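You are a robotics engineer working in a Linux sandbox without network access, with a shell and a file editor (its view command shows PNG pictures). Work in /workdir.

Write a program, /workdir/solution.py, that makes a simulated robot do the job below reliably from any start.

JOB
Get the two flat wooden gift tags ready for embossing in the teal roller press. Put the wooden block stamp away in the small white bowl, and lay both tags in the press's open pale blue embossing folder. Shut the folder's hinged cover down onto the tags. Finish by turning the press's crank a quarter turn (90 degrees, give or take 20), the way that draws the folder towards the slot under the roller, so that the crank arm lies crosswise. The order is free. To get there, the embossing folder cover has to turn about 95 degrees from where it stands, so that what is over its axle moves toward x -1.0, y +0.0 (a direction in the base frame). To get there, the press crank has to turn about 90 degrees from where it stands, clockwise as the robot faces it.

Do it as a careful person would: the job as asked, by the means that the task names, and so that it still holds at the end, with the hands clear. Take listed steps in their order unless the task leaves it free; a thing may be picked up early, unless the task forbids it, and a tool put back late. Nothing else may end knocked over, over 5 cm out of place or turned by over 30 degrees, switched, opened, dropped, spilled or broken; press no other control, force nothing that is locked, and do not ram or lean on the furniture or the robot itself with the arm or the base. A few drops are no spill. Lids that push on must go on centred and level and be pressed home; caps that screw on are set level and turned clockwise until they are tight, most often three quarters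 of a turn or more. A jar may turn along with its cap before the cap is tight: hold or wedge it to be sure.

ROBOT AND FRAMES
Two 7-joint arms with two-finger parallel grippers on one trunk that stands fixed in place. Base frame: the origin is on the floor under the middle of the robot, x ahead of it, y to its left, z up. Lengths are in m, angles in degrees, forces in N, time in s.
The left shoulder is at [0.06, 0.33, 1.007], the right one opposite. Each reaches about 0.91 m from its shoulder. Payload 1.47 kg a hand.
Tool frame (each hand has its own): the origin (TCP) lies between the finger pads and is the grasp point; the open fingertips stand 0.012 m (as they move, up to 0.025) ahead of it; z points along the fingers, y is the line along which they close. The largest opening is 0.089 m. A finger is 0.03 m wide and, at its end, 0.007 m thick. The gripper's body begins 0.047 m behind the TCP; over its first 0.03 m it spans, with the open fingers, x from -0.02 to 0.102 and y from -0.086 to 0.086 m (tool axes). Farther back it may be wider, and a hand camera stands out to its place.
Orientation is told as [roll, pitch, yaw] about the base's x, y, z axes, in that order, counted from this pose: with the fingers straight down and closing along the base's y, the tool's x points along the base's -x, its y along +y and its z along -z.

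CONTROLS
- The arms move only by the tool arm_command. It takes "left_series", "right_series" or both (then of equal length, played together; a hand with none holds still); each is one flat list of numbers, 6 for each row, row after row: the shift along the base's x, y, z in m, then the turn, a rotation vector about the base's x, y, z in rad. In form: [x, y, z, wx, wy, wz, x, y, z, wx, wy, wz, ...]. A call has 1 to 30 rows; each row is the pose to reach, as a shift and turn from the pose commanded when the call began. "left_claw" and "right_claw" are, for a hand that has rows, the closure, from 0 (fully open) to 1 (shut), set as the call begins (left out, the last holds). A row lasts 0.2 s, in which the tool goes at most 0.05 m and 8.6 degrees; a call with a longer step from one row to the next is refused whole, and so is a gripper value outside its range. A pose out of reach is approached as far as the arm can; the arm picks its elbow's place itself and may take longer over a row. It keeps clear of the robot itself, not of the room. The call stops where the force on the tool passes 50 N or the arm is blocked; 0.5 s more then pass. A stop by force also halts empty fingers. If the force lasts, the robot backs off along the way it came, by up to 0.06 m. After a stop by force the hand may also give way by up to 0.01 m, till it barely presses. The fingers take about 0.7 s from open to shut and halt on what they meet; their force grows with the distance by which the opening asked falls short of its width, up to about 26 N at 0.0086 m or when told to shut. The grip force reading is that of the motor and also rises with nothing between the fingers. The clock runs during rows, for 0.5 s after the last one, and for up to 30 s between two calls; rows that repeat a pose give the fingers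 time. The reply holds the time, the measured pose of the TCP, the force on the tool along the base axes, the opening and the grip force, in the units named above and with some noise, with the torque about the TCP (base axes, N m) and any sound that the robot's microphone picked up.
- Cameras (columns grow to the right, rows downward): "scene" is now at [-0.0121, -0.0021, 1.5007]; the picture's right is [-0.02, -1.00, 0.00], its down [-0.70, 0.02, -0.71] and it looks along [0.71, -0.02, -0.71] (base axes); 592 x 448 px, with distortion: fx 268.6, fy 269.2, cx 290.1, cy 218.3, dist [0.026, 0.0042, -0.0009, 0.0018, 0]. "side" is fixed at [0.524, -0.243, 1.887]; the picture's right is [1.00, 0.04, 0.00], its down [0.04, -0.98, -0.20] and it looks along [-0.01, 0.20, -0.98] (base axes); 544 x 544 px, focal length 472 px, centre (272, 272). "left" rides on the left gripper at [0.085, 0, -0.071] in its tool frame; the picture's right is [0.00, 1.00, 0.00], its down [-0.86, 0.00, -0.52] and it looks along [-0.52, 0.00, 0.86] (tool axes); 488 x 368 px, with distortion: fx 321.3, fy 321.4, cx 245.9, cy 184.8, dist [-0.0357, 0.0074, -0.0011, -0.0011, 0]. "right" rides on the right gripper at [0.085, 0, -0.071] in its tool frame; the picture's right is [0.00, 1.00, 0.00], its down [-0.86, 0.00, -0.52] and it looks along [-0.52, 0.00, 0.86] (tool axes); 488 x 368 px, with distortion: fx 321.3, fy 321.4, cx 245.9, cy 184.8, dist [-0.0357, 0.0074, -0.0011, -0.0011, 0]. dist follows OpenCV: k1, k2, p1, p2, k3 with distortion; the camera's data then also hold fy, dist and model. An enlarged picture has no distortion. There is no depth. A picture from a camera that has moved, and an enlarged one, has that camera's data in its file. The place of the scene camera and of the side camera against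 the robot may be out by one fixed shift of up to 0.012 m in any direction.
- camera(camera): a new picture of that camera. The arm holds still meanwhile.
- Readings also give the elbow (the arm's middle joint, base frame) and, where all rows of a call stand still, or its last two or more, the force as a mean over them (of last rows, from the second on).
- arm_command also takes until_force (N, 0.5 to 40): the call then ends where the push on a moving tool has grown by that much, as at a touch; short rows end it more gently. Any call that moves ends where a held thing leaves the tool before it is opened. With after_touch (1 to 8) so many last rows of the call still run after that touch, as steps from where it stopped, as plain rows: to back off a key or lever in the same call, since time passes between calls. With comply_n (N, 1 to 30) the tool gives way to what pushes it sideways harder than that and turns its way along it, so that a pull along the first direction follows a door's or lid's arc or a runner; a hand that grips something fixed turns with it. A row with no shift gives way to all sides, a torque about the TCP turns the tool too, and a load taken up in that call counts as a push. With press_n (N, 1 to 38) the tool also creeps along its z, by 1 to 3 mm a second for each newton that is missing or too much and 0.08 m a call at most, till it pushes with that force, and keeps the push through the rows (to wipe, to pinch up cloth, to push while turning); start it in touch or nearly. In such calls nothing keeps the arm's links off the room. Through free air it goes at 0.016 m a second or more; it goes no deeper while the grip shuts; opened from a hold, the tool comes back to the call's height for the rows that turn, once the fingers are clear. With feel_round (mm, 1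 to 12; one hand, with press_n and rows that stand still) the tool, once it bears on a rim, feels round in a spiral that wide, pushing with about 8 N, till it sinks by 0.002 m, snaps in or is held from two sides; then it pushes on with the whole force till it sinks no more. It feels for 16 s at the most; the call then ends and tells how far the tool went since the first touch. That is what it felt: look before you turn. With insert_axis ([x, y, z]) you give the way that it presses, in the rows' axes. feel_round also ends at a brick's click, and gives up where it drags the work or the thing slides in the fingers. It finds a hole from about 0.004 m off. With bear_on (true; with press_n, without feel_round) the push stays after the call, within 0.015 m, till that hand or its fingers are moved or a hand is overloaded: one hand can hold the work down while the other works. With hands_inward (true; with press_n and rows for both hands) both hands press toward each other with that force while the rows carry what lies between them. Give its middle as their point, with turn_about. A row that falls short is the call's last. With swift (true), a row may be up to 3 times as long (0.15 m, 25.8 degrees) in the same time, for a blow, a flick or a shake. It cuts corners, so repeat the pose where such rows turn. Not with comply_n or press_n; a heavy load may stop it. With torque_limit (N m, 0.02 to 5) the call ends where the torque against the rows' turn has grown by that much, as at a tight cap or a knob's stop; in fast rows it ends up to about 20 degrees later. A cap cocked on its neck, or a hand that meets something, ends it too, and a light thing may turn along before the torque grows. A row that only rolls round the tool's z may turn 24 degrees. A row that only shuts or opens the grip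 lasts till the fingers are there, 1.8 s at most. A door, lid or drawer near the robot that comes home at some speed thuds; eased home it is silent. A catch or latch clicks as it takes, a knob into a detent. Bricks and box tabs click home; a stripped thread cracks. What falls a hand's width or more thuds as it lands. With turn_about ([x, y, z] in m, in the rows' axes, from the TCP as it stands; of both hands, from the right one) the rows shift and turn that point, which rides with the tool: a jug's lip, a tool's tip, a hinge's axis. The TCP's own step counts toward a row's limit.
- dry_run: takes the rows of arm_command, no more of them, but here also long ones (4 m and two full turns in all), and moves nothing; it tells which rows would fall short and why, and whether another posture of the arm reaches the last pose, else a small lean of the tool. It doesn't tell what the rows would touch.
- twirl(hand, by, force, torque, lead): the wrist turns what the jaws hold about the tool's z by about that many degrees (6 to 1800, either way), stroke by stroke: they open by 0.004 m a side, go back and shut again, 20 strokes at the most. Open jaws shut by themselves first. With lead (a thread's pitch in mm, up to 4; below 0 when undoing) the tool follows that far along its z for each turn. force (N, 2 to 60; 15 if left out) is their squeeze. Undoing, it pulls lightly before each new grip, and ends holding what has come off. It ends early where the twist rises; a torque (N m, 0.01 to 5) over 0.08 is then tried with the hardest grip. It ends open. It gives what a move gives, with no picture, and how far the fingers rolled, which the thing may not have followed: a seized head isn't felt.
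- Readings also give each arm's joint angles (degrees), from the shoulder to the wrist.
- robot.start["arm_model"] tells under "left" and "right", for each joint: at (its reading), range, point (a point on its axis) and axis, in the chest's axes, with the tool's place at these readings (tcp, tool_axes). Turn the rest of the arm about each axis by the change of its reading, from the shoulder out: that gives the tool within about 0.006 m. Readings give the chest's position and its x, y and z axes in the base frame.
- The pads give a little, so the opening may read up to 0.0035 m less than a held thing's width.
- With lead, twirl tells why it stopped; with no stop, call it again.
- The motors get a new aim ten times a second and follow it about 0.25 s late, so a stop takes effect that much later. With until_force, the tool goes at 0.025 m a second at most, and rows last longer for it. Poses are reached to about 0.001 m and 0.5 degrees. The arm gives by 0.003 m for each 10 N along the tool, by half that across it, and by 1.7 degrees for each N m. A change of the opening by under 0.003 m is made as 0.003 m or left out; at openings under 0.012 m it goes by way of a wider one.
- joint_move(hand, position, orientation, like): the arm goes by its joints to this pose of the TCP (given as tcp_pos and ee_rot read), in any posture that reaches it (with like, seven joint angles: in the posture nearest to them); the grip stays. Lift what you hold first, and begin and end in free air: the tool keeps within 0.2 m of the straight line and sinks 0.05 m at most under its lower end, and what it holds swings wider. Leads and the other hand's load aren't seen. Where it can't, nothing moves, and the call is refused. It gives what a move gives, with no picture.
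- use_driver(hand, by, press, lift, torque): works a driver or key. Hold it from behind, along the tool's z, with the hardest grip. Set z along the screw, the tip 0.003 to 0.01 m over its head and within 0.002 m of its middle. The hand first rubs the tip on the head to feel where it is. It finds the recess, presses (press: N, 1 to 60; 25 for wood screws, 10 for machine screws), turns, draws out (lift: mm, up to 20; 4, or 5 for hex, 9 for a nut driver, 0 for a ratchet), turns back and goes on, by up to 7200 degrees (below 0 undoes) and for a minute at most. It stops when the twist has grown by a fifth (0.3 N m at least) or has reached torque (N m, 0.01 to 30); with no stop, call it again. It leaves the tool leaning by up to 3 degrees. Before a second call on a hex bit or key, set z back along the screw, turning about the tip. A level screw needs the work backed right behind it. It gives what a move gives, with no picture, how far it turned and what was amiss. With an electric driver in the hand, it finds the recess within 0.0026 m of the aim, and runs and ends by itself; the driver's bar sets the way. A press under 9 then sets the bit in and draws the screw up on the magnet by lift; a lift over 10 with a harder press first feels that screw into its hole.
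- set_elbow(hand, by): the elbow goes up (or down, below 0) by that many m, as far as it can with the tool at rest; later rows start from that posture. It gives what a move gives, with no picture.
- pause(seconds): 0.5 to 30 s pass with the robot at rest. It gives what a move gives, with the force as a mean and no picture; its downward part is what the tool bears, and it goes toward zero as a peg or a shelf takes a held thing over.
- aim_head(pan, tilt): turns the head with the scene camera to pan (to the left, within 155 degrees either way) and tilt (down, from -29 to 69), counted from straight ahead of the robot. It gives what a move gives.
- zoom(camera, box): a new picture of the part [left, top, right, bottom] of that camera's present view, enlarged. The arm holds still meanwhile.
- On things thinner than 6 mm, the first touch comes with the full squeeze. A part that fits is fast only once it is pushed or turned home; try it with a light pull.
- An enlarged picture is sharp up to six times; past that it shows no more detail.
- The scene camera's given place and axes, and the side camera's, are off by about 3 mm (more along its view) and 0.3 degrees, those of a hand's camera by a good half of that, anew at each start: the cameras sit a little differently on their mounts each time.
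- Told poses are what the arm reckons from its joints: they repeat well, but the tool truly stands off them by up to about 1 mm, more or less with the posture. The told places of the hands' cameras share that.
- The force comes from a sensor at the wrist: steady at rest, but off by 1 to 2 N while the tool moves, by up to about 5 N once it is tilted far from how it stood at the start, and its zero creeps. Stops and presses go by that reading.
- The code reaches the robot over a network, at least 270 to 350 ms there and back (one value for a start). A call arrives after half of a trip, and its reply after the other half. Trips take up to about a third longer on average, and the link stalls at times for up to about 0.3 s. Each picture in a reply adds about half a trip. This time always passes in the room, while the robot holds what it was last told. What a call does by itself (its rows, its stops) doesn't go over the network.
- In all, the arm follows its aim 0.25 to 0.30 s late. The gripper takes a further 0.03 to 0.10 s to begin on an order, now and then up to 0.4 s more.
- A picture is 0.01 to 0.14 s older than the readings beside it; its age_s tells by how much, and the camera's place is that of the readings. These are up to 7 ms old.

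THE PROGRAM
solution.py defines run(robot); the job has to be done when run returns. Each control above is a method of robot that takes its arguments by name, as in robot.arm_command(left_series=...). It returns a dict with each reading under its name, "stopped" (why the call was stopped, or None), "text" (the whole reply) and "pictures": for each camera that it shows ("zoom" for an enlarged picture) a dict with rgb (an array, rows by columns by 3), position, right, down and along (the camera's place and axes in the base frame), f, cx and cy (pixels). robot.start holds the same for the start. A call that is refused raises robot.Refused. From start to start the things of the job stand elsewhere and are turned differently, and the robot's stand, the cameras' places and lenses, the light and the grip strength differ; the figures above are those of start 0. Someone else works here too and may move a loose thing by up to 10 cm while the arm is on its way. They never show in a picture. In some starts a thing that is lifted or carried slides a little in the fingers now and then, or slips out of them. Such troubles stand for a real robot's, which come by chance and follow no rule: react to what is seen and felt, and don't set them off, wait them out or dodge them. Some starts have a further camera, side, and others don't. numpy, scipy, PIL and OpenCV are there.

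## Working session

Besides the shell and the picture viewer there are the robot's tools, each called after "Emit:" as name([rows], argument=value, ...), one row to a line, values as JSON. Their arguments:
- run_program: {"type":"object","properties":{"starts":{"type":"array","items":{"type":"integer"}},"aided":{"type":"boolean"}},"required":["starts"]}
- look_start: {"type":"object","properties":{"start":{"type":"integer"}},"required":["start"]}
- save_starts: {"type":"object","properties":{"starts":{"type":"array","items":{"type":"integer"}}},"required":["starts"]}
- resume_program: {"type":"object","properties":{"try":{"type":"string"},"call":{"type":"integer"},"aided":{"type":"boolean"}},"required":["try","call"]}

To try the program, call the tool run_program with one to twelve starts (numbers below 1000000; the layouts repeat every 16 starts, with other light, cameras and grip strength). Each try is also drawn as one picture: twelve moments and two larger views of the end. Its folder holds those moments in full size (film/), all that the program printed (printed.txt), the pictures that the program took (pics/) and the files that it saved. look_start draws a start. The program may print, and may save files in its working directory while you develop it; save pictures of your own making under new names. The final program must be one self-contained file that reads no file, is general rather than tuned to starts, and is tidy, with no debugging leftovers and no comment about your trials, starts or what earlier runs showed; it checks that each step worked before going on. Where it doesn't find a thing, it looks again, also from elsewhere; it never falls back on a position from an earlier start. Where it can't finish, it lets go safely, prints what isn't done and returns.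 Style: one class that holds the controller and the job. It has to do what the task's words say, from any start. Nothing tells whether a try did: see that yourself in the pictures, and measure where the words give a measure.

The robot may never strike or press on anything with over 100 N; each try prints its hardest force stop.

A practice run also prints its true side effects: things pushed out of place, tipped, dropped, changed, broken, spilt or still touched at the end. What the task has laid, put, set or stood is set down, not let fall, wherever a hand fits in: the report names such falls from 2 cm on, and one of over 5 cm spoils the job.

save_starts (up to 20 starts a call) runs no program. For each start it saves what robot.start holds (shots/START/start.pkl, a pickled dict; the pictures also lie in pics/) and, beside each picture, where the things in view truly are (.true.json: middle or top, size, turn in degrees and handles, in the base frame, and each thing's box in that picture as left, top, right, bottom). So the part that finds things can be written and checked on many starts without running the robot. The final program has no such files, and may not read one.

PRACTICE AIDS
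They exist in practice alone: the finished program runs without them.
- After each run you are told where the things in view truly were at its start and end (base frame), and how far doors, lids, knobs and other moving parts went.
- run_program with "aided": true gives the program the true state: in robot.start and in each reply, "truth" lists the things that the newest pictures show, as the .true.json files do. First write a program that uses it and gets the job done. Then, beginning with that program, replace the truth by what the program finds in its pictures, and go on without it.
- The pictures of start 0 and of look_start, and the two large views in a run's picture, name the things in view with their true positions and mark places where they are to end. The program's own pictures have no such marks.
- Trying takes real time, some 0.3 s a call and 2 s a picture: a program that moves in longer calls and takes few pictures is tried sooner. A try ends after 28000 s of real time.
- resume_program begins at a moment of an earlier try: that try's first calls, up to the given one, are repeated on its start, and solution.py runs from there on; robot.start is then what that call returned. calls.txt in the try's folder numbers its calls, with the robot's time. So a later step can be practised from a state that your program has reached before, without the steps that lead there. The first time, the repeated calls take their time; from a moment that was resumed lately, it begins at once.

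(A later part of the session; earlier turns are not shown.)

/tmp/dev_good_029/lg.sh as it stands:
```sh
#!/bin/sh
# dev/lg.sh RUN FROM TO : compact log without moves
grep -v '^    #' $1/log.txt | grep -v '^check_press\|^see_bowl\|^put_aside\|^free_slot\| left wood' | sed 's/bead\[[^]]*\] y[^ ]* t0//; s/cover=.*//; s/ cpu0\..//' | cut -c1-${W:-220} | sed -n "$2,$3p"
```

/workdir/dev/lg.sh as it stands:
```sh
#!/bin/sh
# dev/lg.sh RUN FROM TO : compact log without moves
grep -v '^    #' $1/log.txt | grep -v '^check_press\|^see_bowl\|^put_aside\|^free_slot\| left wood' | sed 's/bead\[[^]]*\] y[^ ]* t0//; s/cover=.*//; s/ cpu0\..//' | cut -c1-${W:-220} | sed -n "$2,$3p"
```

```bash
cd /workdir && W=200 dev/lg.sh runs/032_start130 1 140
```

```text
rest [right] -> None
  #3 pic 1 left
  #5 pic 2 left
measure_press [] -> True press=[0.7102, 0.1033, 0.7601, 0.141] watch_bias=[-0.0009, -0.0011, 0.0, -0.2883]
  #6 pic 3 left
  #8 pic 4 right
  #10 pic 5 right
survey [] -> None bowl=[0.6795, -0.3565, 0.7931] things=[<stamp [ 0.6973 -0.0124  0.8231] y90 q1.00 h0.019>, <tag [ 0.6794 -0.1758  0.7616] y250 q1.00 h0.003>, <tag [ 0.7562 -0.2185  0.7616] y98 q1.00
  #13 pic 6 right
find_again [<stamp [ 0.7005 -0.0143  0.8231] y90 q1.00 h0.019>] -> 0.0038
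  #15 pic 7 right
find_again [<stamp [ 0.7005 -0.0143  0.8231] y90 q1.00 h0.019>] -> None
approach [<stamp [ 0.7005 -0.0143  0.8231] y90 q1.00 h0.019>] -> None
pick_up [<stamp [ 0.7005 -0.0143  0.8231] y90 q1.00 h0.019>] -> False held=None
  #16 pic 8 left
  #19 pic 9 right
  #21 pic 10 right
survey [] -> None bowl=[0.6791, -0.3564, 0.7931] things=[<tag [ 0.6793 -0.1757  0.7616] y250 q1.00 h0.003>, <tag [ 0.7561 -0.2184  0.7616] y98 q1.00 h0.003>, <stamp [ 0.7503 -0.0379  0.8231] y91 q1.00
  #24 pic 11 right
find_again [<stamp [ 0.7505 -0.0387  0.8231] y92 q1.00 h0.019>] -> 0.0016
rest [right] -> None
  #30 pic 12 right
find_again [<stamp [ 0.7505 -0.0387  0.8231] y92 q1.00 h0.019>] -> None
approach [<stamp [ 0.7505 -0.0387  0.8231] y92 q1.00 h0.019>] -> None
pick_up [<stamp [ 0.7505 -0.0387  0.8231] y92 q1.00 h0.019>] -> False held=None
  #31 pic 13 left
rest [right] -> None
  #37 pic 14 right
  #39 pic 15 right
survey [] -> None bowl=[0.6792, -0.3559, 0.7931] things=[<tag [ 0.6789 -0.1755  0.7616] y250 q1.00 h0.003>, <tag [ 0.7556 -0.2182  0.7616] y98 q1.00 h0.003>, <stamp [ 0.7503 -0.0379  0.8231] y91 q1.00
  #42 pic 16 right
find_again [<stamp [ 0.7542 -0.0425  0.8231] y94 q1.00 h0.019>] -> 0.0075
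  #44 pic 17 right
find_again [<stamp [ 0.7542 -0.0425  0.8231] y94 q1.00 h0.019>] -> None
approach [<stamp [ 0.7542 -0.0425  0.8231] y94 q1.00 h0.019>] -> None
pick_up [<stamp [ 0.7542 -0.0425  0.8231] y94 q1.00 h0.019>] -> False held=None
  #45 pic 18 left
rest [right] -> None
  #51 pic 19 right
  #53 pic 20 right
survey [] -> None bowl=[0.6793, -0.356, 0.7931] things=[<tag [ 0.6793 -0.1755  0.7616] y250 q1.00 h0.003>, <tag [ 0.756  -0.2182  0.7616] y98 q1.00 h0.003>, <stamp [ 0.7502 -0.038   0.8231] y90 q1.00 
  #56 pic 21 right
find_again [<stamp [ 0.7506 -0.0387  0.8231] y92 q1.00 h0.019>] -> 0.0017
rest [right] -> None
  #62 pic 22 right
find_again [<stamp [ 0.7506 -0.0387  0.8231] y92 q1.00 h0.019>] -> None
approach [<stamp [ 0.7506 -0.0387  0.8231] y92 q1.00 h0.019>] -> None
pick_up [<stamp [ 0.7506 -0.0387  0.8231] y92 q1.00 h0.019>] -> False held=None
  #63 pic 23 left
rest [right] -> None
  #69 pic 24 right
  #71 pic 25 right
survey [] -> None bowl=[0.6791, -0.3551, 0.7931] things=[<tag [ 0.6792 -0.1751  0.7616] y250 q1.00 h0.003>, <tag [ 0.7558 -0.2178  0.7616] y98 q1.00 h0.003>, <stamp [ 0.7502 -0.0377  0.8231] y91 q1.00
  #74 pic 26 right
find_again [<stamp [ 0.7503 -0.0388  0.8231] y92 q1.00 h0.019>] -> 0.0019
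rest [right] -> None
  #80 pic 27 right
find_again [<stamp [ 0.7503 -0.0388  0.8231] y92 q1.00 h0.019>] -> None
approach [<stamp [ 0.7503 -0.0388  0.8231] y92 q1.00 h0.019>] -> None
pick_up [<stamp [ 0.7503 -0.0388  0.8231] y92 q1.00 h0.019>] -> False held=None
  #81 pic 28 left
rest [right] -> None
  #87 pic 29 right
  #89 pic 30 right
survey [] -> None bowl=[0.679, -0.3561, 0.7931] things=[<tag [ 0.6794 -0.1754  0.7616] y250 q1.00 h0.003>, <tag [ 0.756  -0.2182  0.7616] y98 q1.00 h0.003>, <stamp [ 0.7501 -0.0377  0.8231] y91 q1.00 
  #92 pic 31 right
find_again [<stamp [ 0.7503 -0.0384  0.8231] y92 q1.00 h0.019>] -> 0.0013
rest [right] -> None
  #98 pic 32 right
find_again [<stamp [ 0.7503 -0.0384  0.8231] y92 q1.00 h0.019>] -> None
approach [<stamp [ 0.7503 -0.0384  0.8231] y92 q1.00 h0.019>] -> None
pick_up [<stamp [ 0.7503 -0.0384  0.8231] y92 q1.00 h0.019>] -> False held=None
  #99 pic 33 left
rest [right] -> None
  #105 pic 34 right
  #107 pic 35 right
survey [] -> None bowl=[0.6784, -0.3558, 0.7931] things=[<tag [ 0.6791 -0.1756  0.7616] y250 q1.00 h0.003>, <tag [ 0.7559 -0.2183  0.7616] y98 q1.00 h0.003>, <stamp [ 0.7498 -0.0379  0.8231] y91 q1.00
  #110 pic 36 right
find_again [<stamp [ 0.7505 -0.0383  0.8231] y92 q1.00 h0.019>] -> 0.0015
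rest [right] -> None
  #116 pic 37 right
find_again [<stamp [ 0.7505 -0.0383  0.8231] y92 q1.00 h0.019>] -> None
approach [<stamp [ 0.7505 -0.0383  0.8231] y92 q1.00 h0.019>] -> None
pick_up [<stamp [ 0.7505 -0.0383  0.8231] y92 q1.00 h0.019>] -> False held=None
  #117 pic 38 left
rest [right] -> None
  #123 pic 39 right
  #125 pic 40 right
survey [] -> None bowl=[0.6788, -0.3557, 0.7931] things=[<tag [ 0.6792 -0.1755  0.7616] y250 q1.00 h0.003>, <tag [ 0.7561 -0.2183  0.7616] y98 q1.00 h0.003>, <stamp [ 0.7503 -0.0378  0.8231] y91 q1.00
  #128 pic 41 right
find_again [<stamp [ 0.7504 -0.0386  0.8231] y92 q1.00 h0.019>] -> 0.0015
rest [right] -> None
  #134 pic 42 right
find_again [<stamp [ 0.7504 -0.0386  0.8231] y92 q1.00 h0.019>] -> None
approach [<stamp [ 0.7504 -0.0386  0.8231] y92 q1.00 h0.019>] -> None
pick_up [<stamp [ 0.7504 -0.0386  0.8231] y92 q1.00 h0.019>] -> False held=None
  #135 pic 43 left
rest [right] -> None
  #141 pic 44 right
  #143 pic 45 right
survey [] -> None bowl=[0.6792, -0.3565, 0.7931] things=[<tag [ 0.6791 -0.1755  0.7616] y250 q0.99 h0.003>, <tag [ 0.7557 -0.2183  0.7616] y98 q1.00 h0.003>, <stamp [ 0.7501 -0.0377  0.8231] y90 q1.00
  #146 pic 46 right
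find_again [<stamp [ 0.7504 -0.0387  0.8231] y92 q1.00 h0.019>] -> 0.0019
rest [right] -> None
  #152 pic 47 right
find_again [<stamp [ 0.7504 -0.0387  0.8231] y92 q1.00 h0.019>] -> None
approach [<stamp [ 0.7504 -0.0387  0.8231] y92 q1.00 h0.019>] -> None
pick_up [<stamp [ 0.7504 -0.0387  0.8231] y92 q1.00 h0.019>] -> False held=None
  #153 pic 48 left
rest [right] -> None
  #159 pic 49 right
  #161 pic 50 right
survey [] -> None bowl=[0.6795, -0.3564, 0.7931] things=[<tag [ 0.679  -0.1757  0.7616] y250 q1.00 h0.003>, <tag [ 0.7557 -0.2184  0.7616] y98 q1.00 h0.003>, <stamp [ 0.7502 -0.0378  0.8231] y91 q1.00
  #164 pic 51 right
find_again [<stamp [ 0.7507 -0.0386  0.8231] y92 q1.00 h0.019>] -> 0.0019
rest [right] -> None
  #170 pic 52 right
find_again [<stamp [ 0.7507 -0.0386  0.8231] y92 q1.00 h0.019>] -> None
approach [<stamp [ 0.7507 -0.0386  0.8231] y92 q1.00 h0.019>] -> None
pick_up [<stamp [ 0.7507 -0.0386  0.8231] y92 q1.00 h0.019>] -> False held=None
  #171 pic 53 left
rest [right] -> None
  #177 pic 54 right
  #179 pic 55 right
survey [] -> None bowl=[0.6794, -0.3561, 0.7931] things=[<tag [ 0.6792 -0.1756  0.7616] y250 q1.00 h0.003>, <tag [ 0.7558 -0.2184  0.7616] y98 q1.00 h0.003>, <stamp [ 0.7503 -0.0377  0.8231] y90 q1.00
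  #182 pic 56 right
find_again [<stamp [ 0.7503 -0.0385  0.8231] y92 q1.00 h0.019>] -> 0.0017
rest [right] -> None
  #188 pic 57 right
find_again [<stamp [ 0.7503 -0.0385  0.8231] y92 q1.00 h0.019>] -> None
approach [<stamp [ 0.7503 -0.0385  0.8231] y92 q1.00 h0.019>] -> None
pick_up [<stamp [ 0.7503 -0.0385  0.8231] y92 q1.00 h0.019>] -> False held=None
  #189 pic 58 left
rest [right] -> None
  #195 pic 59 right
  #197 pic 60 right
survey [] -> None bowl=[0.6787, -0.3559, 0.7931] things=[<tag [ 0.6791 -0.1757  0.7616] y250 q1.00 h0.003>, <tag [ 0.7558 -0.2184  0.7616] y98 q1.00 h0.003>, <stamp [ 0.7501 -0.0377  0.8231] y91 q1.00
  #200 pic 61 right
find_again [<stamp [ 0.7502 -0.039   0.8231] y91 q1.00 h0.019>] -> 0.0017
rest [right] -> None
```

```bash
cd /workdir && cat dev/p1_head.py dev/p2_motion.py
```

```text
"""Readies two plywood gift tags for embossing in a roller press.

The right hand puts the stamp in the bowl, lays the tags side by side in the folder and eases
the cover down. The left hand watches the press with its camera and turns the crank at the end.
A pose is [x, y, z, roll, pitch, yaw] of the TCP, in metres and degrees.
"""
from itertools import product
from types import SimpleNamespace

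import cv2
import numpy as np
from scipy.ndimage import map_coordinates, maximum_filter1d
from scipy.optimize import minimize
from scipy.spatial.transform import Rotation


class TagEmbosser:
    # Robot. The finger tables run over OPENINGS.
    DOWN = np.diag([-1.0, 1.0, -1.0])
    OPENINGS = [0.0, 0.018, 0.0308, 0.0439, 0.0527, 0.0619, 0.0707, 0.0799, 0.0887]
    CLOSURES = [1.0, 0.8, 0.65, 0.5, 0.4, 0.3, 0.2, 0.1, 0.0]
    TIP_AHEAD = [0.025, 0.0258, 0.0253, 0.024, 0.0227, 0.0211, 0.0188, 0.016, 0.013]
    KNUCKLE_OUT = [0.052, 0.059, 0.064, 0.069, 0.072, 0.076, 0.079, 0.083, 0.086]
    WIDE = 0.0887
    LENS = np.array([0.085, 0.0, -0.071])
    REACH = 0.635
    REST = {"right": [0.56, -0.36, 1.1, 0, 0, -45], "left": [0.56, 0.3, 1.1, 0, 0, 20]}
    REST_JOINTS = [35, 15, -30, 80, 10, 90, -140]

    # Loose things. A tag's outline runs about its middle, with the hole end at +x. The stamp may
    # rest on three faces: its size as seen, the height of its middle and the doubt against that.
    TAG = np.array([0.09, 0.056, 0.003])
    TAG_OUTLINE = np.array([[-0.045, -0.028], [0.0295, -0.028], [0.045, -0.0125],
                            [0.045, 0.0125], [0.0295, 0.028], [-0.045, 0.028]])
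    STAMP_OUTLINE = np.array(list(product((-0.027, 0.027), (-0.017, 0.017))))
    STAMP_RESTS = (((0.052, 0.031, 0.019), 0.017, 0.0), ((0.052, 0.025, 0.031), 0.016, 0.15),
                   ((0.031, 0.025, 0.052), 0.027, 0.15))
    BOWL_RADIUS, BOWL_HEIGHT, BOWL_FLOOR = 0.047, 0.033, 0.004

    # Press, in its own frame: on the table under its middle, x along the roller, y the feed.
    FOLDER = np.array([-0.002, -0.115, 0.046])
    FOLDER_HALF = np.array([0.062, 0.083])
    HINGE = np.array([0.064, -0.115, 0.048])
    COVER_LENGTH, COVER_OPEN, COVER_GAP = 0.132, 95.0, 0.026
    CRANK_AXIS = np.array([-0.145, 0.0, 0.071])
    CRANK_RADIUS = 0.05
    FEED_PER_DEGREE = 0.00016
    DESK_HEIGHT = 0.76
    # The press as blocks that stand on the table: x from, x to, y from, y to, top.
    PRESS_BLOCKS = ((-0.08, 0.08, -0.205, 0.205, 0.046), (-0.08, 0.08, -0.02, 0.02, 0.114),
                    (-0.096, -0.079, -0.047, 0.047, 0.06), (-0.096, -0.079, -0.04, 0.04, 0.118),
                    (0.079, 0.096, -0.047, 0.047, 0.06), (0.079, 0.096, -0.04, 0.04, 0.118))
    COVER_BLOCKS = ((0.063, 0.07, -0.198, -0.032, 0.115), (0.069, 0.078, -0.198, -0.032, 0.182))

    # Where the left hand watches the press from, and the places that a search looks at.
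    WATCH_POSES = ((-0.10, -0.01, 0.27, 0, 12, 5), (-0.2, 0.1, 0.3, -34, -8, 20))
    SEARCH_PLACES = ((-0.01, -0.13, 0.046), (-0.06, -0.34, 0), (-0.04, -0.53, 0),
                     (-0.14, -0.42, 0), (0.08, -0.38, 0), (-0.04, -0.7, 0), (-0.14, -0.2, 0),
                     (0.1, -0.58, 0), (-0.14, -0.6, 0))
    def __init__(self, robot):
        self.robot = robot
        self.state = dict(robot.start)
        self.shoulder = {hand: np.add(model["point"][0], robot.start["chest position"])
                         for hand, model in robot.start["arm_model"].items()}
        self.colour_cast = {}
        self.press = None
        self.cover, self.crank = self.COVER_OPEN, 0.0
        self.watch_bias = np.zeros(4)
        self.bowl, self.things, self.held = None, [], None

    # ---------------------------------------------------------------- the robot

    def call(self, control, **arguments):
        reply = getattr(self.robot, control)(**arguments)
        self.state.update(reply)
        return reply

    def look(self, camera):
        return self.make_view(camera, self.call("camera", camera=camera)["pictures"][camera])

    def pose(self, hand):
        """The measured pose, with the yaw counted on through the range of that wrist."""
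        pose = np.r_[self.state[hand + "_tcp_pos"], self.state[hand + "_ee_rot"]]
        lowest = -300 if hand == "right" else -60
        pose[5] = (pose[5] - lowest) % 360 + lowest
        return pose

    def opening(self, hand):
        return self.state[hand + "_opening"]

    def tip_ahead(self, opening):
        return np.interp(opening, self.OPENINGS, self.TIP_AHEAD)

    @staticmethod
    def raised(pose, height):
        return pose + [0, 0, height, 0, 0, 0]

    @staticmethod
    def between(waypoints, step, turn):
        """Poses along straight legs, at most step and turn apart, without the first."""
        poses = []
        for start, end in zip(waypoints, waypoints[1:]):
            leg = end - start
            count = max(np.linalg.norm(leg[:3]) / step, np.abs(leg[3:]).sum() / turn, 1)
            poses += list(np.linspace(start, end, int(np.ceil(count)) + 1)[1:])
        return poses

    def move(self, hand, *waypoints, step=0.04, turn=7.5, **force):
        """Moves through waypoints. False if a touch, a lost load or the arm's reach ended it."""
        poses = self.between([self.pose(hand), *waypoints], step, turn)
        while poses:
            start, batch, poses = self.pose(hand), poses[:22], poses[22:]
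            back = self.axes(start).T
            turns = Rotation.from_matrix([self.axes(pose) @ back for pose in batch]).as_rotvec()
            rows = np.c_[np.array(batch)[:, :3] - start[:3], turns]
            reply = self.call("arm_command", **{hand + "_series": rows.ravel().tolist()}, **force)
            miss = self.pose(hand) - batch[-1]
            if reply["stopped"] or np.linalg.norm(miss[:3]) > 0.004 or np.abs(miss[3:]).max() > 2:
                return False
        return True

    def set_fingers(self, hand, opening):
        if opening == 0 or abs(opening - self.opening(hand)) > 0.002:
            closure = float(np.interp(opening, self.OPENINGS, self.CLOSURES))
            self.call("arm_command", **{hand + "_series": [0.0] * 18, hand + "_claw": closure})

    def stretch(self, hand, pose):
        """Distance from shoulder to wrist that a pose needs; REACH is the most that is used."""
        along = self.axes(pose)[:, 2]
        span = pose[:3] - 0.247 * along - self.shoulder[hand]
        axial = span @ along
        return np.hypot(axial, np.linalg.norm(span - axial * along) - 0.076)

    def bearing(self, hand, place):
        x, y = place[:2] - self.shoulder[hand][:2]
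        return np.degrees(np.arctan2(y, x))

    def within_reach(self, hand, pose):
        """The pose, drawn towards the robot as far as the arm's length asks."""
        pose = pose.copy()
        while self.stretch(hand, pose) > self.REACH + 0.008 and pose[0] > 0.3:
            pose[0] -= 0.003
        return pose

    def view_pose(self, hand, place, distance):
        """A pose from which the hand's camera sees a place from above, clear of the fingers."""
        bearing = self.bearing(hand, place)
        yaw = bearing - 45 if hand == "right" else bearing + 45
        for pitch in (15, 8, 0, -8, -16, -24):
            axes = self.axes([0, 0, 0, 0, pitch, yaw])
            tcp = place - axes @ (self.LENS + distance * np.array([-0.39, 0, 0.92]))
            pose = np.r_[tcp, 0, pitch, yaw]
            if self.stretch(hand, pose) < self.REACH - 0.02:
                break
        return self.within_reach(hand, pose)

    # ---------------------------------------------------------------- keeping clear

    def hand_points(self, opening):
        """Points on the gripper's underside and flanks, in the tool's frame."""
        tip, half = self.tip_ahead(opening), opening / 2
        knuckle = np.interp(opening, self.OPENINGS, self.KNUCKLE_OUT)
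        slabs = ((-0.015, 0.015, half, half + 0.007, tip),
                 (-0.015, 0.015, half, half + 0.015, tip - 0.011),
                 (-0.01, 0.01, half, (half + 0.02 + knuckle) / 2, tip - 0.038),
                 (-0.01, 0.01, half, knuckle, tip - 0.063),
                 (-0.025, 0.025, 0, 0.052, -0.04), (0.07, 0.106, 0, 0.014, -0.055),
                 (-0.058, 0.038, 0, 0.02, -0.068), (-0.038, 0.038, 0, 0.052, -0.09),
                 (-0.058, 0.05, 0, 0.052, -0.13), (-0.045, 0.045, 0, 0.045, -0.19))

        def ticks(low, high):
            return np.linspace(low, high, 2 + int((high - low) / 0.014))

        side = np.vstack([self.box(ticks(x0, x1), ticks(y0, y1), [z])
                          for x0, x1, y0, y1, z in slabs])
        return np.vstack([side, side * [1, -1, 1]])

    def walls(self, points, margin):
        """Height of the table, the press or the bowl, the highest within margin of each point."""
        x, y, _ = self.to_press(points).T
        tops = np.zeros(len(points))
        _, side, up = self.turn(roll=self.crank) @ [0, 0, self.CRANK_RADIUS]
        crank = (-0.168, -0.095, min(side, 0) - 0.013, max(side, 0) + 0.013, max(up, 0) + 0.083)
        cover = self.COVER_BLOCKS if self.cover > 20 else ()
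        for x0, x1, y0, y1, top in (*self.PRESS_BLOCKS, *cover, crank):
            over = (x > x0 - margin) & (x < x1 + margin) & (y > y0 - margin) & (y < y1 + margin)
            tops[over] = np.maximum(tops[over], top)
        tops += self.press[2]
        if self.bowl is not None:
            over = np.linalg.norm((points - self.bowl)[:, :2], axis=1) < self.BOWL_RADIUS + margin
            tops[over] = np.maximum(tops[over], self.press[2] + self.BOWL_HEIGHT)
        return tops

    def terrain(self, points, margin, spare=None):
        """Like walls, with the loose things too; spare is left out."""
        tops = self.walls(points, margin)
        for thing in self.things:
            if thing is not spare:
                local = np.abs((points - thing.at) @ self.turn(yaw=thing.yaw))
                over = (local[:, :2] < thing.size[:2] / 2 + margin).all(1)
                tops[over] = np.maximum(tops[over], 2 * thing.at[2] - thing.floor)
        return tops

    def headroom(self, pose, shape, margin, spare=None):
        """How far a shape, told in the tool's frame, could sink from a pose."""
        points = shape @ self.axes(pose).T + pose[:3]
        return (points[:, 2] - self.terrain(points, margin, spare)).min()

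    def route(self, hand, goal):
        """The lowest way to a pose on which the empty hand passes over everything."""
        start, shape = self.pose(hand), self.hand_points(self.opening(hand))
        for margin in (0.012, 0.006, 0.002):
            at_ends = min(self.headroom(end, shape, margin) for end in (start, goal))
            needed = min(0.02, at_ends - 0.002)
            if needed > 0:
                break
        for height in self.press[2] + np.arange(0.04, 0.28, 0.03):
            route = [self.within_reach(hand, self.raised(pose, max(0, height - pose[2])))
                     for pose in (start, goal)] + [goal]
            if all(self.headroom(pose, shape, margin) >= needed
                   for pose in self.between([start, *route], 0.012, 8)):
                break
        return route

    def travel(self, hand, goal):
        """Takes the empty hand to a pose, by way of its rest if the arm winds itself up."""
        if np.allclose(self.pose(hand), goal, rtol=0, atol=[0.0015] * 3 + [1] * 3):
            return
        arrived = self.move(hand, *self.route(hand, goal))
        if not arrived or abs(self.state[hand + "_joint angles"][0]) > 105:
            self.rest(hand)
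            if not self.move(hand, *self.route(hand, goal)):
                raise RuntimeError(f"the {hand} hand can't get to {goal[:3].round(2)}")

    def rest(self, hand):
        """Lifts the empty hand well clear and puts the arm in a posture with room to all sides."""
        pose = self.pose(hand)
        if pose[2] < self.press[2] + 0.29:
            pose[2] = self.press[2] + 0.3
            self.move(hand, self.within_reach(hand, pose))
        self.call("joint_move", hand=hand, position=self.REST[hand][:3],
                  orientation=self.REST[hand][3:], like=self.REST_JOINTS)
```

```bash
cd /workdir && cat dev/p3_vision.py
```

```text
    # ---------------------------------------------------------------- geometry

    @staticmethod
    def turn(roll=0.0, pitch=0.0, yaw=0.0):
        return Rotation.from_euler("xyz", [roll, pitch, yaw], degrees=True).as_matrix()

    def axes(self, pose):
        """The tool's axes at a pose, as columns."""
        return self.turn(*pose[3:]) @ self.DOWN

    @staticmethod
    def box(xs, ys, zs):
        return np.array(list(product(xs, ys, zs)), float)

    def from_press(self, points, press=None):
        press = self.press if press is None else press
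        return np.asarray(points, float) @ self.turn(yaw=press[3]).T + press[:3]

    def to_press(self, points):
        return (np.asarray(points, float) - self.press[:3]) @ self.turn(yaw=self.press[3])

    def body(self, kind, size):
        """Corners of a tag or of the stamp about its middle."""
        half = np.asarray(size) / 2
        if kind == "tag":
            return np.array([[x, y, z] for x, y in self.TAG_OUTLINE for z in (-half[2], half[2])])
        return self.box(*zip(-half, half))

    def corners(self, thing):
        return self.body(thing.kind, thing.size) @ self.turn(yaw=thing.yaw).T + thing.at

    def press_pose(self, pose):
        """A pose that is told in the press's frame, in the base frame."""
        return np.r_[self.from_press(pose[:3]), pose[3], pose[4], pose[5] + self.press[3]]

    # ---------------------------------------------------------------- pictures

    def make_view(self, camera, picture):
        """Undistorts a picture and marks wood and teal in it: +1 is, -1 is not, 0 is hidden."""
        lens = np.array([[picture["f"], 0, picture["cx"]],
                         [0, picture.get("fy", picture["f"]), picture["cy"]], [0, 0, 1.0]])
        rgb = cv2.undistort(np.ascontiguousarray(picture["rgb"]), lens,
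                            np.array(picture.get("dist", np.zeros(5)), float))
        soft = cv2.GaussianBlur(rgb.astype(np.float32), (0, 0), 0.8)
        logs, light = np.log(soft + 8), soft.mean(2)
        bright = np.percentile(light, 90)
        if camera not in self.colour_cast:
            chroma = logs - logs[..., 1:2]
            white = (light > 0.7 * bright) & (light < 250) & (np.abs(chroma).max(2) < 0.2)
            self.colour_cast[camera] = np.median(chroma[white], 0) if white.any() else np.zeros(3)
        red, green, blue = np.moveaxis(logs - self.colour_cast[camera], 2, 0)
        black = (light < 0.3 * bright) & (red - blue < 0.25) & (green - red < 0.2)
        _, blobs = cv2.connectedComponents(black.astype(np.uint8))
        fingers = black & np.isin(blobs, blobs[[0, -1]])
        clear = 1.0 - cv2.dilate(fingers.astype(np.uint8), np.ones((3, 3), np.uint8))
        teal = np.clip((green - red - 0.28) / 0.07, -1, 1) * clear
        seen = clear * (teal < 0)
        warmth = red - blue
        wood = np.min([(warmth - 0.18) / 0.15, (0.48 - green + blue) / 0.05,
                       (red - green - 0.3 * warmth + 0.05) / 0.025], axis=0)
        rotation = np.array([picture["right"], picture["down"], picture["along"]], float)
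        return SimpleNamespace(
            eye=np.array(picture["position"], float), matrix=lens @ rotation, f=lens[0, 0],
            seen=seen.astype(np.float32), shade=green.astype(np.float32),
            wood=(np.clip(wood, -1, 1) * seen).astype(np.float32), teal=teal.astype(np.float32))

    @staticmethod
    def project(view, points):
        rays = (np.asarray(points, float) - view.eye) @ view.matrix.T
        return rays[..., :2] / np.maximum(rays[..., 2:], 0.005)

    @staticmethod
    def unproject(view, pixel, height):
        ray = np.linalg.solve(view.matrix, [pixel[0], pixel[1], 1.0])
        return view.eye + ray * (height - view.eye[2]) / min(ray[2], -0.05)

    @staticmethod
    def sample(image, pixels):
        return map_coordinates(image, [pixels[..., 1], pixels[..., 0]], order=1, cval=0.0)

    def plan_view(self, view, images, height, cell):
        """Redraws images as seen from above on a level plane; also gives each cell's place."""
        rows, columns = view.seen.shape
        frame = np.array([self.unproject(view, pixel, height)[:2]
                          for pixel in product((0, columns), (0, rows))])
        low = np.maximum(frame.min(0), view.eye[:2] - 0.5)
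        high = np.maximum(np.minimum(frame.max(0), view.eye[:2] + 0.5), low + 0.15)
        places = np.stack(np.meshgrid(np.arange(low[0], high[0], cell),
                                      np.arange(low[1], high[1], cell), [height]), -1)[:, :, 0]
        pixels = self.project(view, places).astype(np.float32)
        return places, [cv2.remap(image, pixels, None, cv2.INTER_LINEAR) for image in images]

    @staticmethod
    def peaks(score, floor, spacing, count):
        score, found = score.copy(), []
        while len(found) < count and score.max() > floor:
            row, column = np.unravel_index(score.argmax(), score.shape)
            found.append((row, column))
            cv2.circle(score, (int(column), int(row)), int(spacing), float(floor), -1)
        return found

    @staticmethod
    def climb(score, start, steps, rounds=250):
        """Maximises score near start; steps give the scale of each variable."""
        start, steps = np.asarray(start, float), np.asarray(steps, float)
        simplex = np.vstack([np.zeros(len(start)), np.eye(len(start))])
        best = minimize(lambda u: -score(start + u * steps), simplex[0], method="Nelder-Mead",
                        options=dict(initial_simplex=simplex, xatol=0.03, fatol=1e9, maxfev=rounds))
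        return start + best.x * steps, -best.fun

    # ---------------------------------------------------------------- seeing the press

    def press_parts(self, cover, crank):
        """Convex parts from back to front as (is teal, corners), in the press's frame."""
        feed = np.array([0, self.FEED_PER_DEGREE * crank, 0])
        ring = [(np.cos(a), np.sin(a)) for a in np.linspace(0, 2 * np.pi, 10, endpoint=False)]
        profile = [(0.046, 0.006), (0.035, 0.102), (0.029, 0.111), (0.024, 0.1155)]

        def plate(side):
            return np.array([[side * x, hand * y, z] for x in (0.079, 0.093)
                             for hand in (-1, 1) for y, z in profile])

        def rod(xs, height, radius):
            points = np.array([[x, radius * c, height + radius * s] for x in xs for c, s in ring])
            return points @ self.turn(roll=crank).T + [0, 0, self.CRANK_AXIS[2]]

        def leaf(spans, half_width, half_depth):
            points = self.box([-s for s in spans], (-half_width, half_width),
                              (-half_depth, half_depth))
            return points @ self.turn(pitch=cover).T + self.HINGE + feed

        arm = (-0.116, -0.108)
        return [(True, plate(1)),
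                (False, self.box((-0.079, 0.079), (-0.205, 0.205), (0, 0.04))),
                (False, leaf((0, self.COVER_LENGTH), 0.083, 0.001)),
                (True, leaf((0.127, 0.133), 0.018, 0.0015)),
                (False, rod((-0.079, 0.079), 0, 0.02)),
                (True, self.box((-0.079, 0.079), (-0.019, 0.019), (0.101, 0.111))),
                (True, plate(-1)),
                (False, rod((-0.108, -0.095), 0, 0.015)),
                (False, np.vstack([rod(arm, 0, 0.012), rod(arm, self.CRANK_RADIUS, 0.009)])),
                (True, rod((-0.165, -0.12), self.CRANK_RADIUS, 0.0105))]

    def teal_match(self, view, parts, press):
        """Teal pixels less other pixels under the drawn model, and the drawn area."""
        drawn = np.zeros(view.teal.shape, np.uint8)
        rotation = self.turn(yaw=press[3])
        for teal, points in parts:
            pixels = np.clip(self.project(view, points @ rotation.T + press[:3]), -2000, 2000)
            cv2.fillConvexPoly(drawn, cv2.convexHull(np.round(pixels * 16).astype(np.int32)),
                               255 * teal, cv2.LINE_AA, 4)
        x, y, w, h = cv2.boundingRect(drawn)
        drawn = drawn[y:y + h, x:x + w]
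        return float((view.teal[y:y + h, x:x + w] * drawn).sum()) / 255, float(drawn.sum()) / 255

    def fit_press(self, views, guess, free_height=False):
        """Refines the press's [x, y, z, yaw]; also gives the share of the model that matches."""
        parts = self.press_parts(self.cover, self.crank)
        free = [0, 1, 2, 3] if free_height else [0, 1, 3]
        press = np.array(guess, float)

        def match(values):
            press[free] = values
            return sum(self.teal_match(view, parts, press)[0] for view in views)

        scales = np.array([1, 1, 1, 400])[free]
        for step in (0.008, 0.002):
            press[free], best = self.climb(match, press[free], step * scales)
        return press, best / (1 + sum(self.teal_match(view, parts, press)[1] for view in views))

    def spot_press(self, view):
        """Looks for the press anywhere in a view; gives guesses, each with its quality."""
        _, _, stats, middles = cv2.connectedComponentsWithStats((view.teal > 0).astype(np.uint8))
        parts = self.press_parts(self.cover, self.crank)
        for blob in 1 + np.argsort(-stats[1:, cv2.CC_STAT_AREA])[:2]:
            x, y, _ = self.unproject(view, middles[blob], self.DESK_HEIGHT + 0.09)
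            guesses = [np.array([x + dx, y + dy, self.DESK_HEIGHT, yaw]) for dx, dy, yaw in
                       product((-0.02, 0.01, 0.04, 0.07), (-0.02, 0, 0.02), range(-40, 41, 10))]
            best = max(guesses, key=lambda guess: self.teal_match(view, parts, guess)[0])
            yield self.fit_press([view], best)

    def read_angle(self, view, part):
        """The cover's or the crank's angle that fits the view best, or None if it is hidden."""
        angles = np.arange(0, 100, 1.0) if part == "cover" else np.arange(-20, 200, 1.0)
        states = [(a, self.crank) if part == "cover" else (self.cover, a) for a in angles]
        scores = np.array([self.teal_match(view, self.press_parts(*state), self.press)[0]
                           for state in states])
        return angles[scores.argmax()] if scores.max() - np.median(scores) > 40 else None

    # ---------------------------------------------------------------- seeing loose things

    def rim_samples(self, view, corners):
        """Pixels just inside and just outside the outline of a convex body."""
        hull = cv2.convexHull(self.project(view, corners).astype(np.float32))[:, 0].astype(float)
        sides = np.roll(hull, -1, 0) - hull
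        lengths = np.linalg.norm(sides, axis=1) + 1e-9
        ends = np.cumsum(lengths)
        along = (np.arange(72) + 0.5) / 72 * ends[-1]
        side = np.searchsorted(ends, along)
        way = sides[side] / lengths[side, None]
        points = hull[side] + way * (along - ends[side] + lengths[side])[:, None]
        scale = view.f / np.linalg.norm(corners.mean(0) - view.eye)
        offsets = (np.array([0.0004, 0.0015, 0.0035]) * scale + 0.5)[:, None, None]
        outward = way[:, ::-1] * [1, -1]
        return points - offsets * outward, points + offsets * outward

    def contrast(self, view, corners):
        inside, outside = self.rim_samples(view, corners)
        return (self.sample(view.wood, inside).mean() - self.sample(view.wood, outside).mean()) / 2

    def match_quality(self, view, corners):
        """The share of an outline that parts wood from something else; hidden parts count half."""
        inside, outside = (pixels[1] for pixels in self.rim_samples(view, corners))
        hidden = self.sample(view.seen, inside) < 0.5
        middle = inside.mean(0)
        filled = self.sample(view.wood, np.array([middle + (inside - middle) * share
                                                  for share in (0.2, 0.5, 0.8)]))
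        if hidden.mean() > 0.55 or (filled < -0.5).mean() > 0.2 or (filled > 0).mean() < 0.35:
            return 0.0
        wood_in, wood_out = self.sample(view.wood, inside), self.sample(view.wood, outside)
        brighter = self.sample(view.shade, inside) - self.sample(view.shade, outside) > 0.15
        edge = (wood_in > -0.3) & ((wood_in - wood_out > 0.8) | ((wood_out > 0) & brighter))
        return float(np.where(hidden, 0.5, edge).mean())

    def fit_resting(self, view, kind, size, place, yaw, floor):
        """Fits a thing that lies level, its middle within a few millimetres of place's height."""
        body = self.body(kind, size)
        sight = (place - view.eye) / (place - view.eye)[2]

        def middle(v):
            return np.array([v[0], v[1], place[2]]) + sight * np.clip(v[3], -0.004, 0.004)

        def corners(v):
            return body @ self.turn(yaw=v[2]).T + middle(v)

        def match(v):
            return self.contrast(view, corners(v)) - 1500 * v[3] ** 2

        values = [place[0], place[1], yaw, 0]
        for step in (0.003, 0.001):
            values, score = self.climb(match, values, [step, step, 1500 * step, 0.001], 120)
        return SimpleNamespace(
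            kind=kind, size=np.array(size), at=np.r_[middle(values)[:2], place[2]], yaw=values[2],
            floor=floor, downhill=None, score=score,
            quality=self.match_quality(view, corners(values)))

    def fit_leaning(self, view, kind, size, place, yaw, downhill):
        """Fits a thing that has one edge on the table and another up against something."""
        body = self.body(kind, size)

        def corners(v):
            points = Rotation.from_rotvec([-v[4], v[3], 0]).apply(body @ self.turn(yaw=v[2]).T)
            return points + [v[0], v[1], self.press[2] - points[:, 2].min()]

        def match(v):
            return self.contrast(view, corners(v))

        def refine(values):
            for steps in np.outer((0.006, 0.002), (1, 1, 1500, 30, 30)):
                values, score = self.climb(match, values, steps, 150)
            return score, values

        score, values = max((refine([*place[:2], heading, *downhill[:2] * slope])
                             for heading, slope in product((yaw, yaw + 180), (0.4, 0.8))),
                            key=lambda fit: fit[0])
        points, slope = corners(values), np.hypot(*values[3:])
        propped = slope > 0.2 and (self.walls(points, 0.01) > self.press[2] + 0.03).any()
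        return SimpleNamespace(
            kind=kind, size=np.array(size), at=points.mean(0), yaw=values[2],
            floor=self.press[2], downhill=np.r_[values[3:], 0] / slope, score=score - 0.05,
            quality=propped * self.match_quality(view, points))

    def wood_patches(self, view, outline, height, count):
        """Places and headings at which a flat outline covers wood and is ringed by none."""
        cell, radius = 0.003, 22
        places, (wood,) = self.plan_view(view, [view.wood], height, cell)
        yaws, scores = np.arange(0, 180, 10), []
        for yaw in yaws:
            shape = np.zeros((2 * radius + 1,) * 2, np.uint8)
            points = outline @ self.turn(yaw=yaw)[:2, :2].T / cell + radius
            cv2.fillConvexPoly(shape, cv2.convexHull(np.round(points * 16).astype(np.int32)),
                               1, shift=4)
            ring = cv2.dilate(shape, np.ones((5, 5), np.uint8)) - shape
            kernel = (0.6 * shape / shape.sum() - 0.4 * ring / ring.sum()).astype(np.float32)
            scores.append(cv2.filter2D(wood, -1, kernel, borderType=cv2.BORDER_CONSTANT))
        in_reach = np.linalg.norm((places - self.shoulder["right"])[..., :2], axis=2) < 0.86
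        scores = np.array(scores) * in_reach
        return [(places[row, column], yaws[scores[:, row, column].argmax()])
                for row, column in self.peaks(scores.max(0), 0.4, 8, count)]

    def support(self, place):
        """Height of the press's bed or of the table at a place."""
        x, y, _ = self.to_press(place)
        on_press = abs(x) < 0.079 and abs(y) < 0.205
        return self.press[2] + (self.FOLDER[2] if on_press else 0.0)

    def sight_resting(self, view):
        """Fits tags and stamps to the patches of wood on the table and on the press."""
        for level in (self.press[2], self.press[2] + self.FOLDER[2]):
            for place, yaw in self.wood_patches(view, self.TAG_OUTLINE, level + self.TAG[2] / 2, 4):
                if abs(self.support(place) - level) < 0.01:
                    for heading in (yaw, yaw + 180):
                        yield self.fit_resting(view, "tag", self.TAG, place, heading, level)
            for place, _ in self.wood_patches(view, self.STAMP_OUTLINE, level + 0.017, 6):
                if abs(self.support(place) - level) < 0.01:
                    floor = level + self.BOWL_FLOOR * self.in_bowl(place)
                    for size, height, doubt in self.STAMP_RESTS:
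                        body = self.body("stamp", size)
                        at = self.unproject(view, self.project(view, place), floor + height)
                        yaw = max(range(0, 180, 15), key=lambda a: self.contrast(
                            view, body @ self.turn(yaw=a).T + at))
                        stamp = self.fit_resting(view, "stamp", size, at, yaw, floor)
                        stamp.score -= doubt
                        yield stamp

    def sight_leaning(self, view):
        """Fits leaning tags and stamps to the patches of wood beside the press and the bowl."""
        ways = np.array([self.turn(yaw=yaw)[:, 0] for yaw in range(0, 360, 5)])
        for kind, size, outline in (("tag", self.TAG, 0.85 * self.TAG_OUTLINE),
                                    ("stamp", self.STAMP_RESTS[0][0], self.STAMP_OUTLINE)):
            for place, yaw in self.wood_patches(view, outline, self.press[2] + 0.022, 4):
                walled = self.walls(place + 0.055 * ways, 0) > self.press[2] + 0.03
                if 0.05 < walled.mean() < 0.55 or self.in_bowl(place):
                    uphill = walled @ ways + 1e-3 * ways[0]
                    yield self.fit_leaning(view, kind, size, place, yaw,
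                                           -uphill / np.linalg.norm(uphill))

    @staticmethod
    def sift(sightings):
        """The best sightings that make up one stamp and two tags, each in a place of its own."""
        things, room = [], {"stamp": 1, "tag": 2}
        for new in sorted(sightings, key=lambda thing: -thing.quality - thing.score):
            if new.quality > 0.68 and room[new.kind] and all(
                    np.linalg.norm((new.at - thing.at)[:2]) > 0.035 for thing in things):
                room[new.kind] -= 1
                things.append(new)
        return things

    def see_bowl(self, view):
        """Finds the bowl's rim as a ring of edges that face one middle; gives that and a score."""
        cell, radius = 0.001, 54
        places, (shade, seen, wood) = self.plan_view(
            view, [view.shade, view.seen, view.wood], self.press[2] + self.BOWL_HEIGHT, cell)
        plain = cv2.erode(((seen > 0.99) & (wood < 0)).astype(np.uint8),
                          np.ones((7, 7), np.uint8)).astype(np.float32)
        down, across = np.gradient(cv2.GaussianBlur(shade, (0, 0), 1.0))
        slope = across + 1j * down
        facing = plain * slope ** 2 / (np.abs(slope) ** 2 + 0.008 ** 2)
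        y, x = np.mgrid[-radius:radius + 1, -radius:radius + 1]
        ring = np.exp(-0.5 * ((np.hypot(x, y) * cell - self.BOWL_RADIUS + 0.001) / 0.0015) ** 2)
        ring /= ring.sum()
        bearing = 2 * np.arctan2(y, x)

        def gather(image, kernel):
            return cv2.filter2D(image.astype(np.float32), -1, kernel.astype(np.float32),
                                borderType=cv2.BORDER_CONSTANT)

        score = ((gather(facing.real, ring * np.cos(bearing))
                  + gather(facing.imag, ring * np.sin(bearing)))
                 / np.maximum(gather(plain, ring), 0.6))
        score -= 0.3 * np.linalg.norm((places - view.eye)[..., :2], axis=2) ** 2
        score[(np.abs(self.to_press(places)[..., :2]) < [0.11, 0.235]).all(2)] = 0
        best = np.unravel_index(score.argmax(), score.shape)
        return places[best].copy(), score[best]

    def in_bowl(self, place):
        return self.bowl is not None and np.linalg.norm(place[:2] - self.bowl[:2]) < 0.03
```

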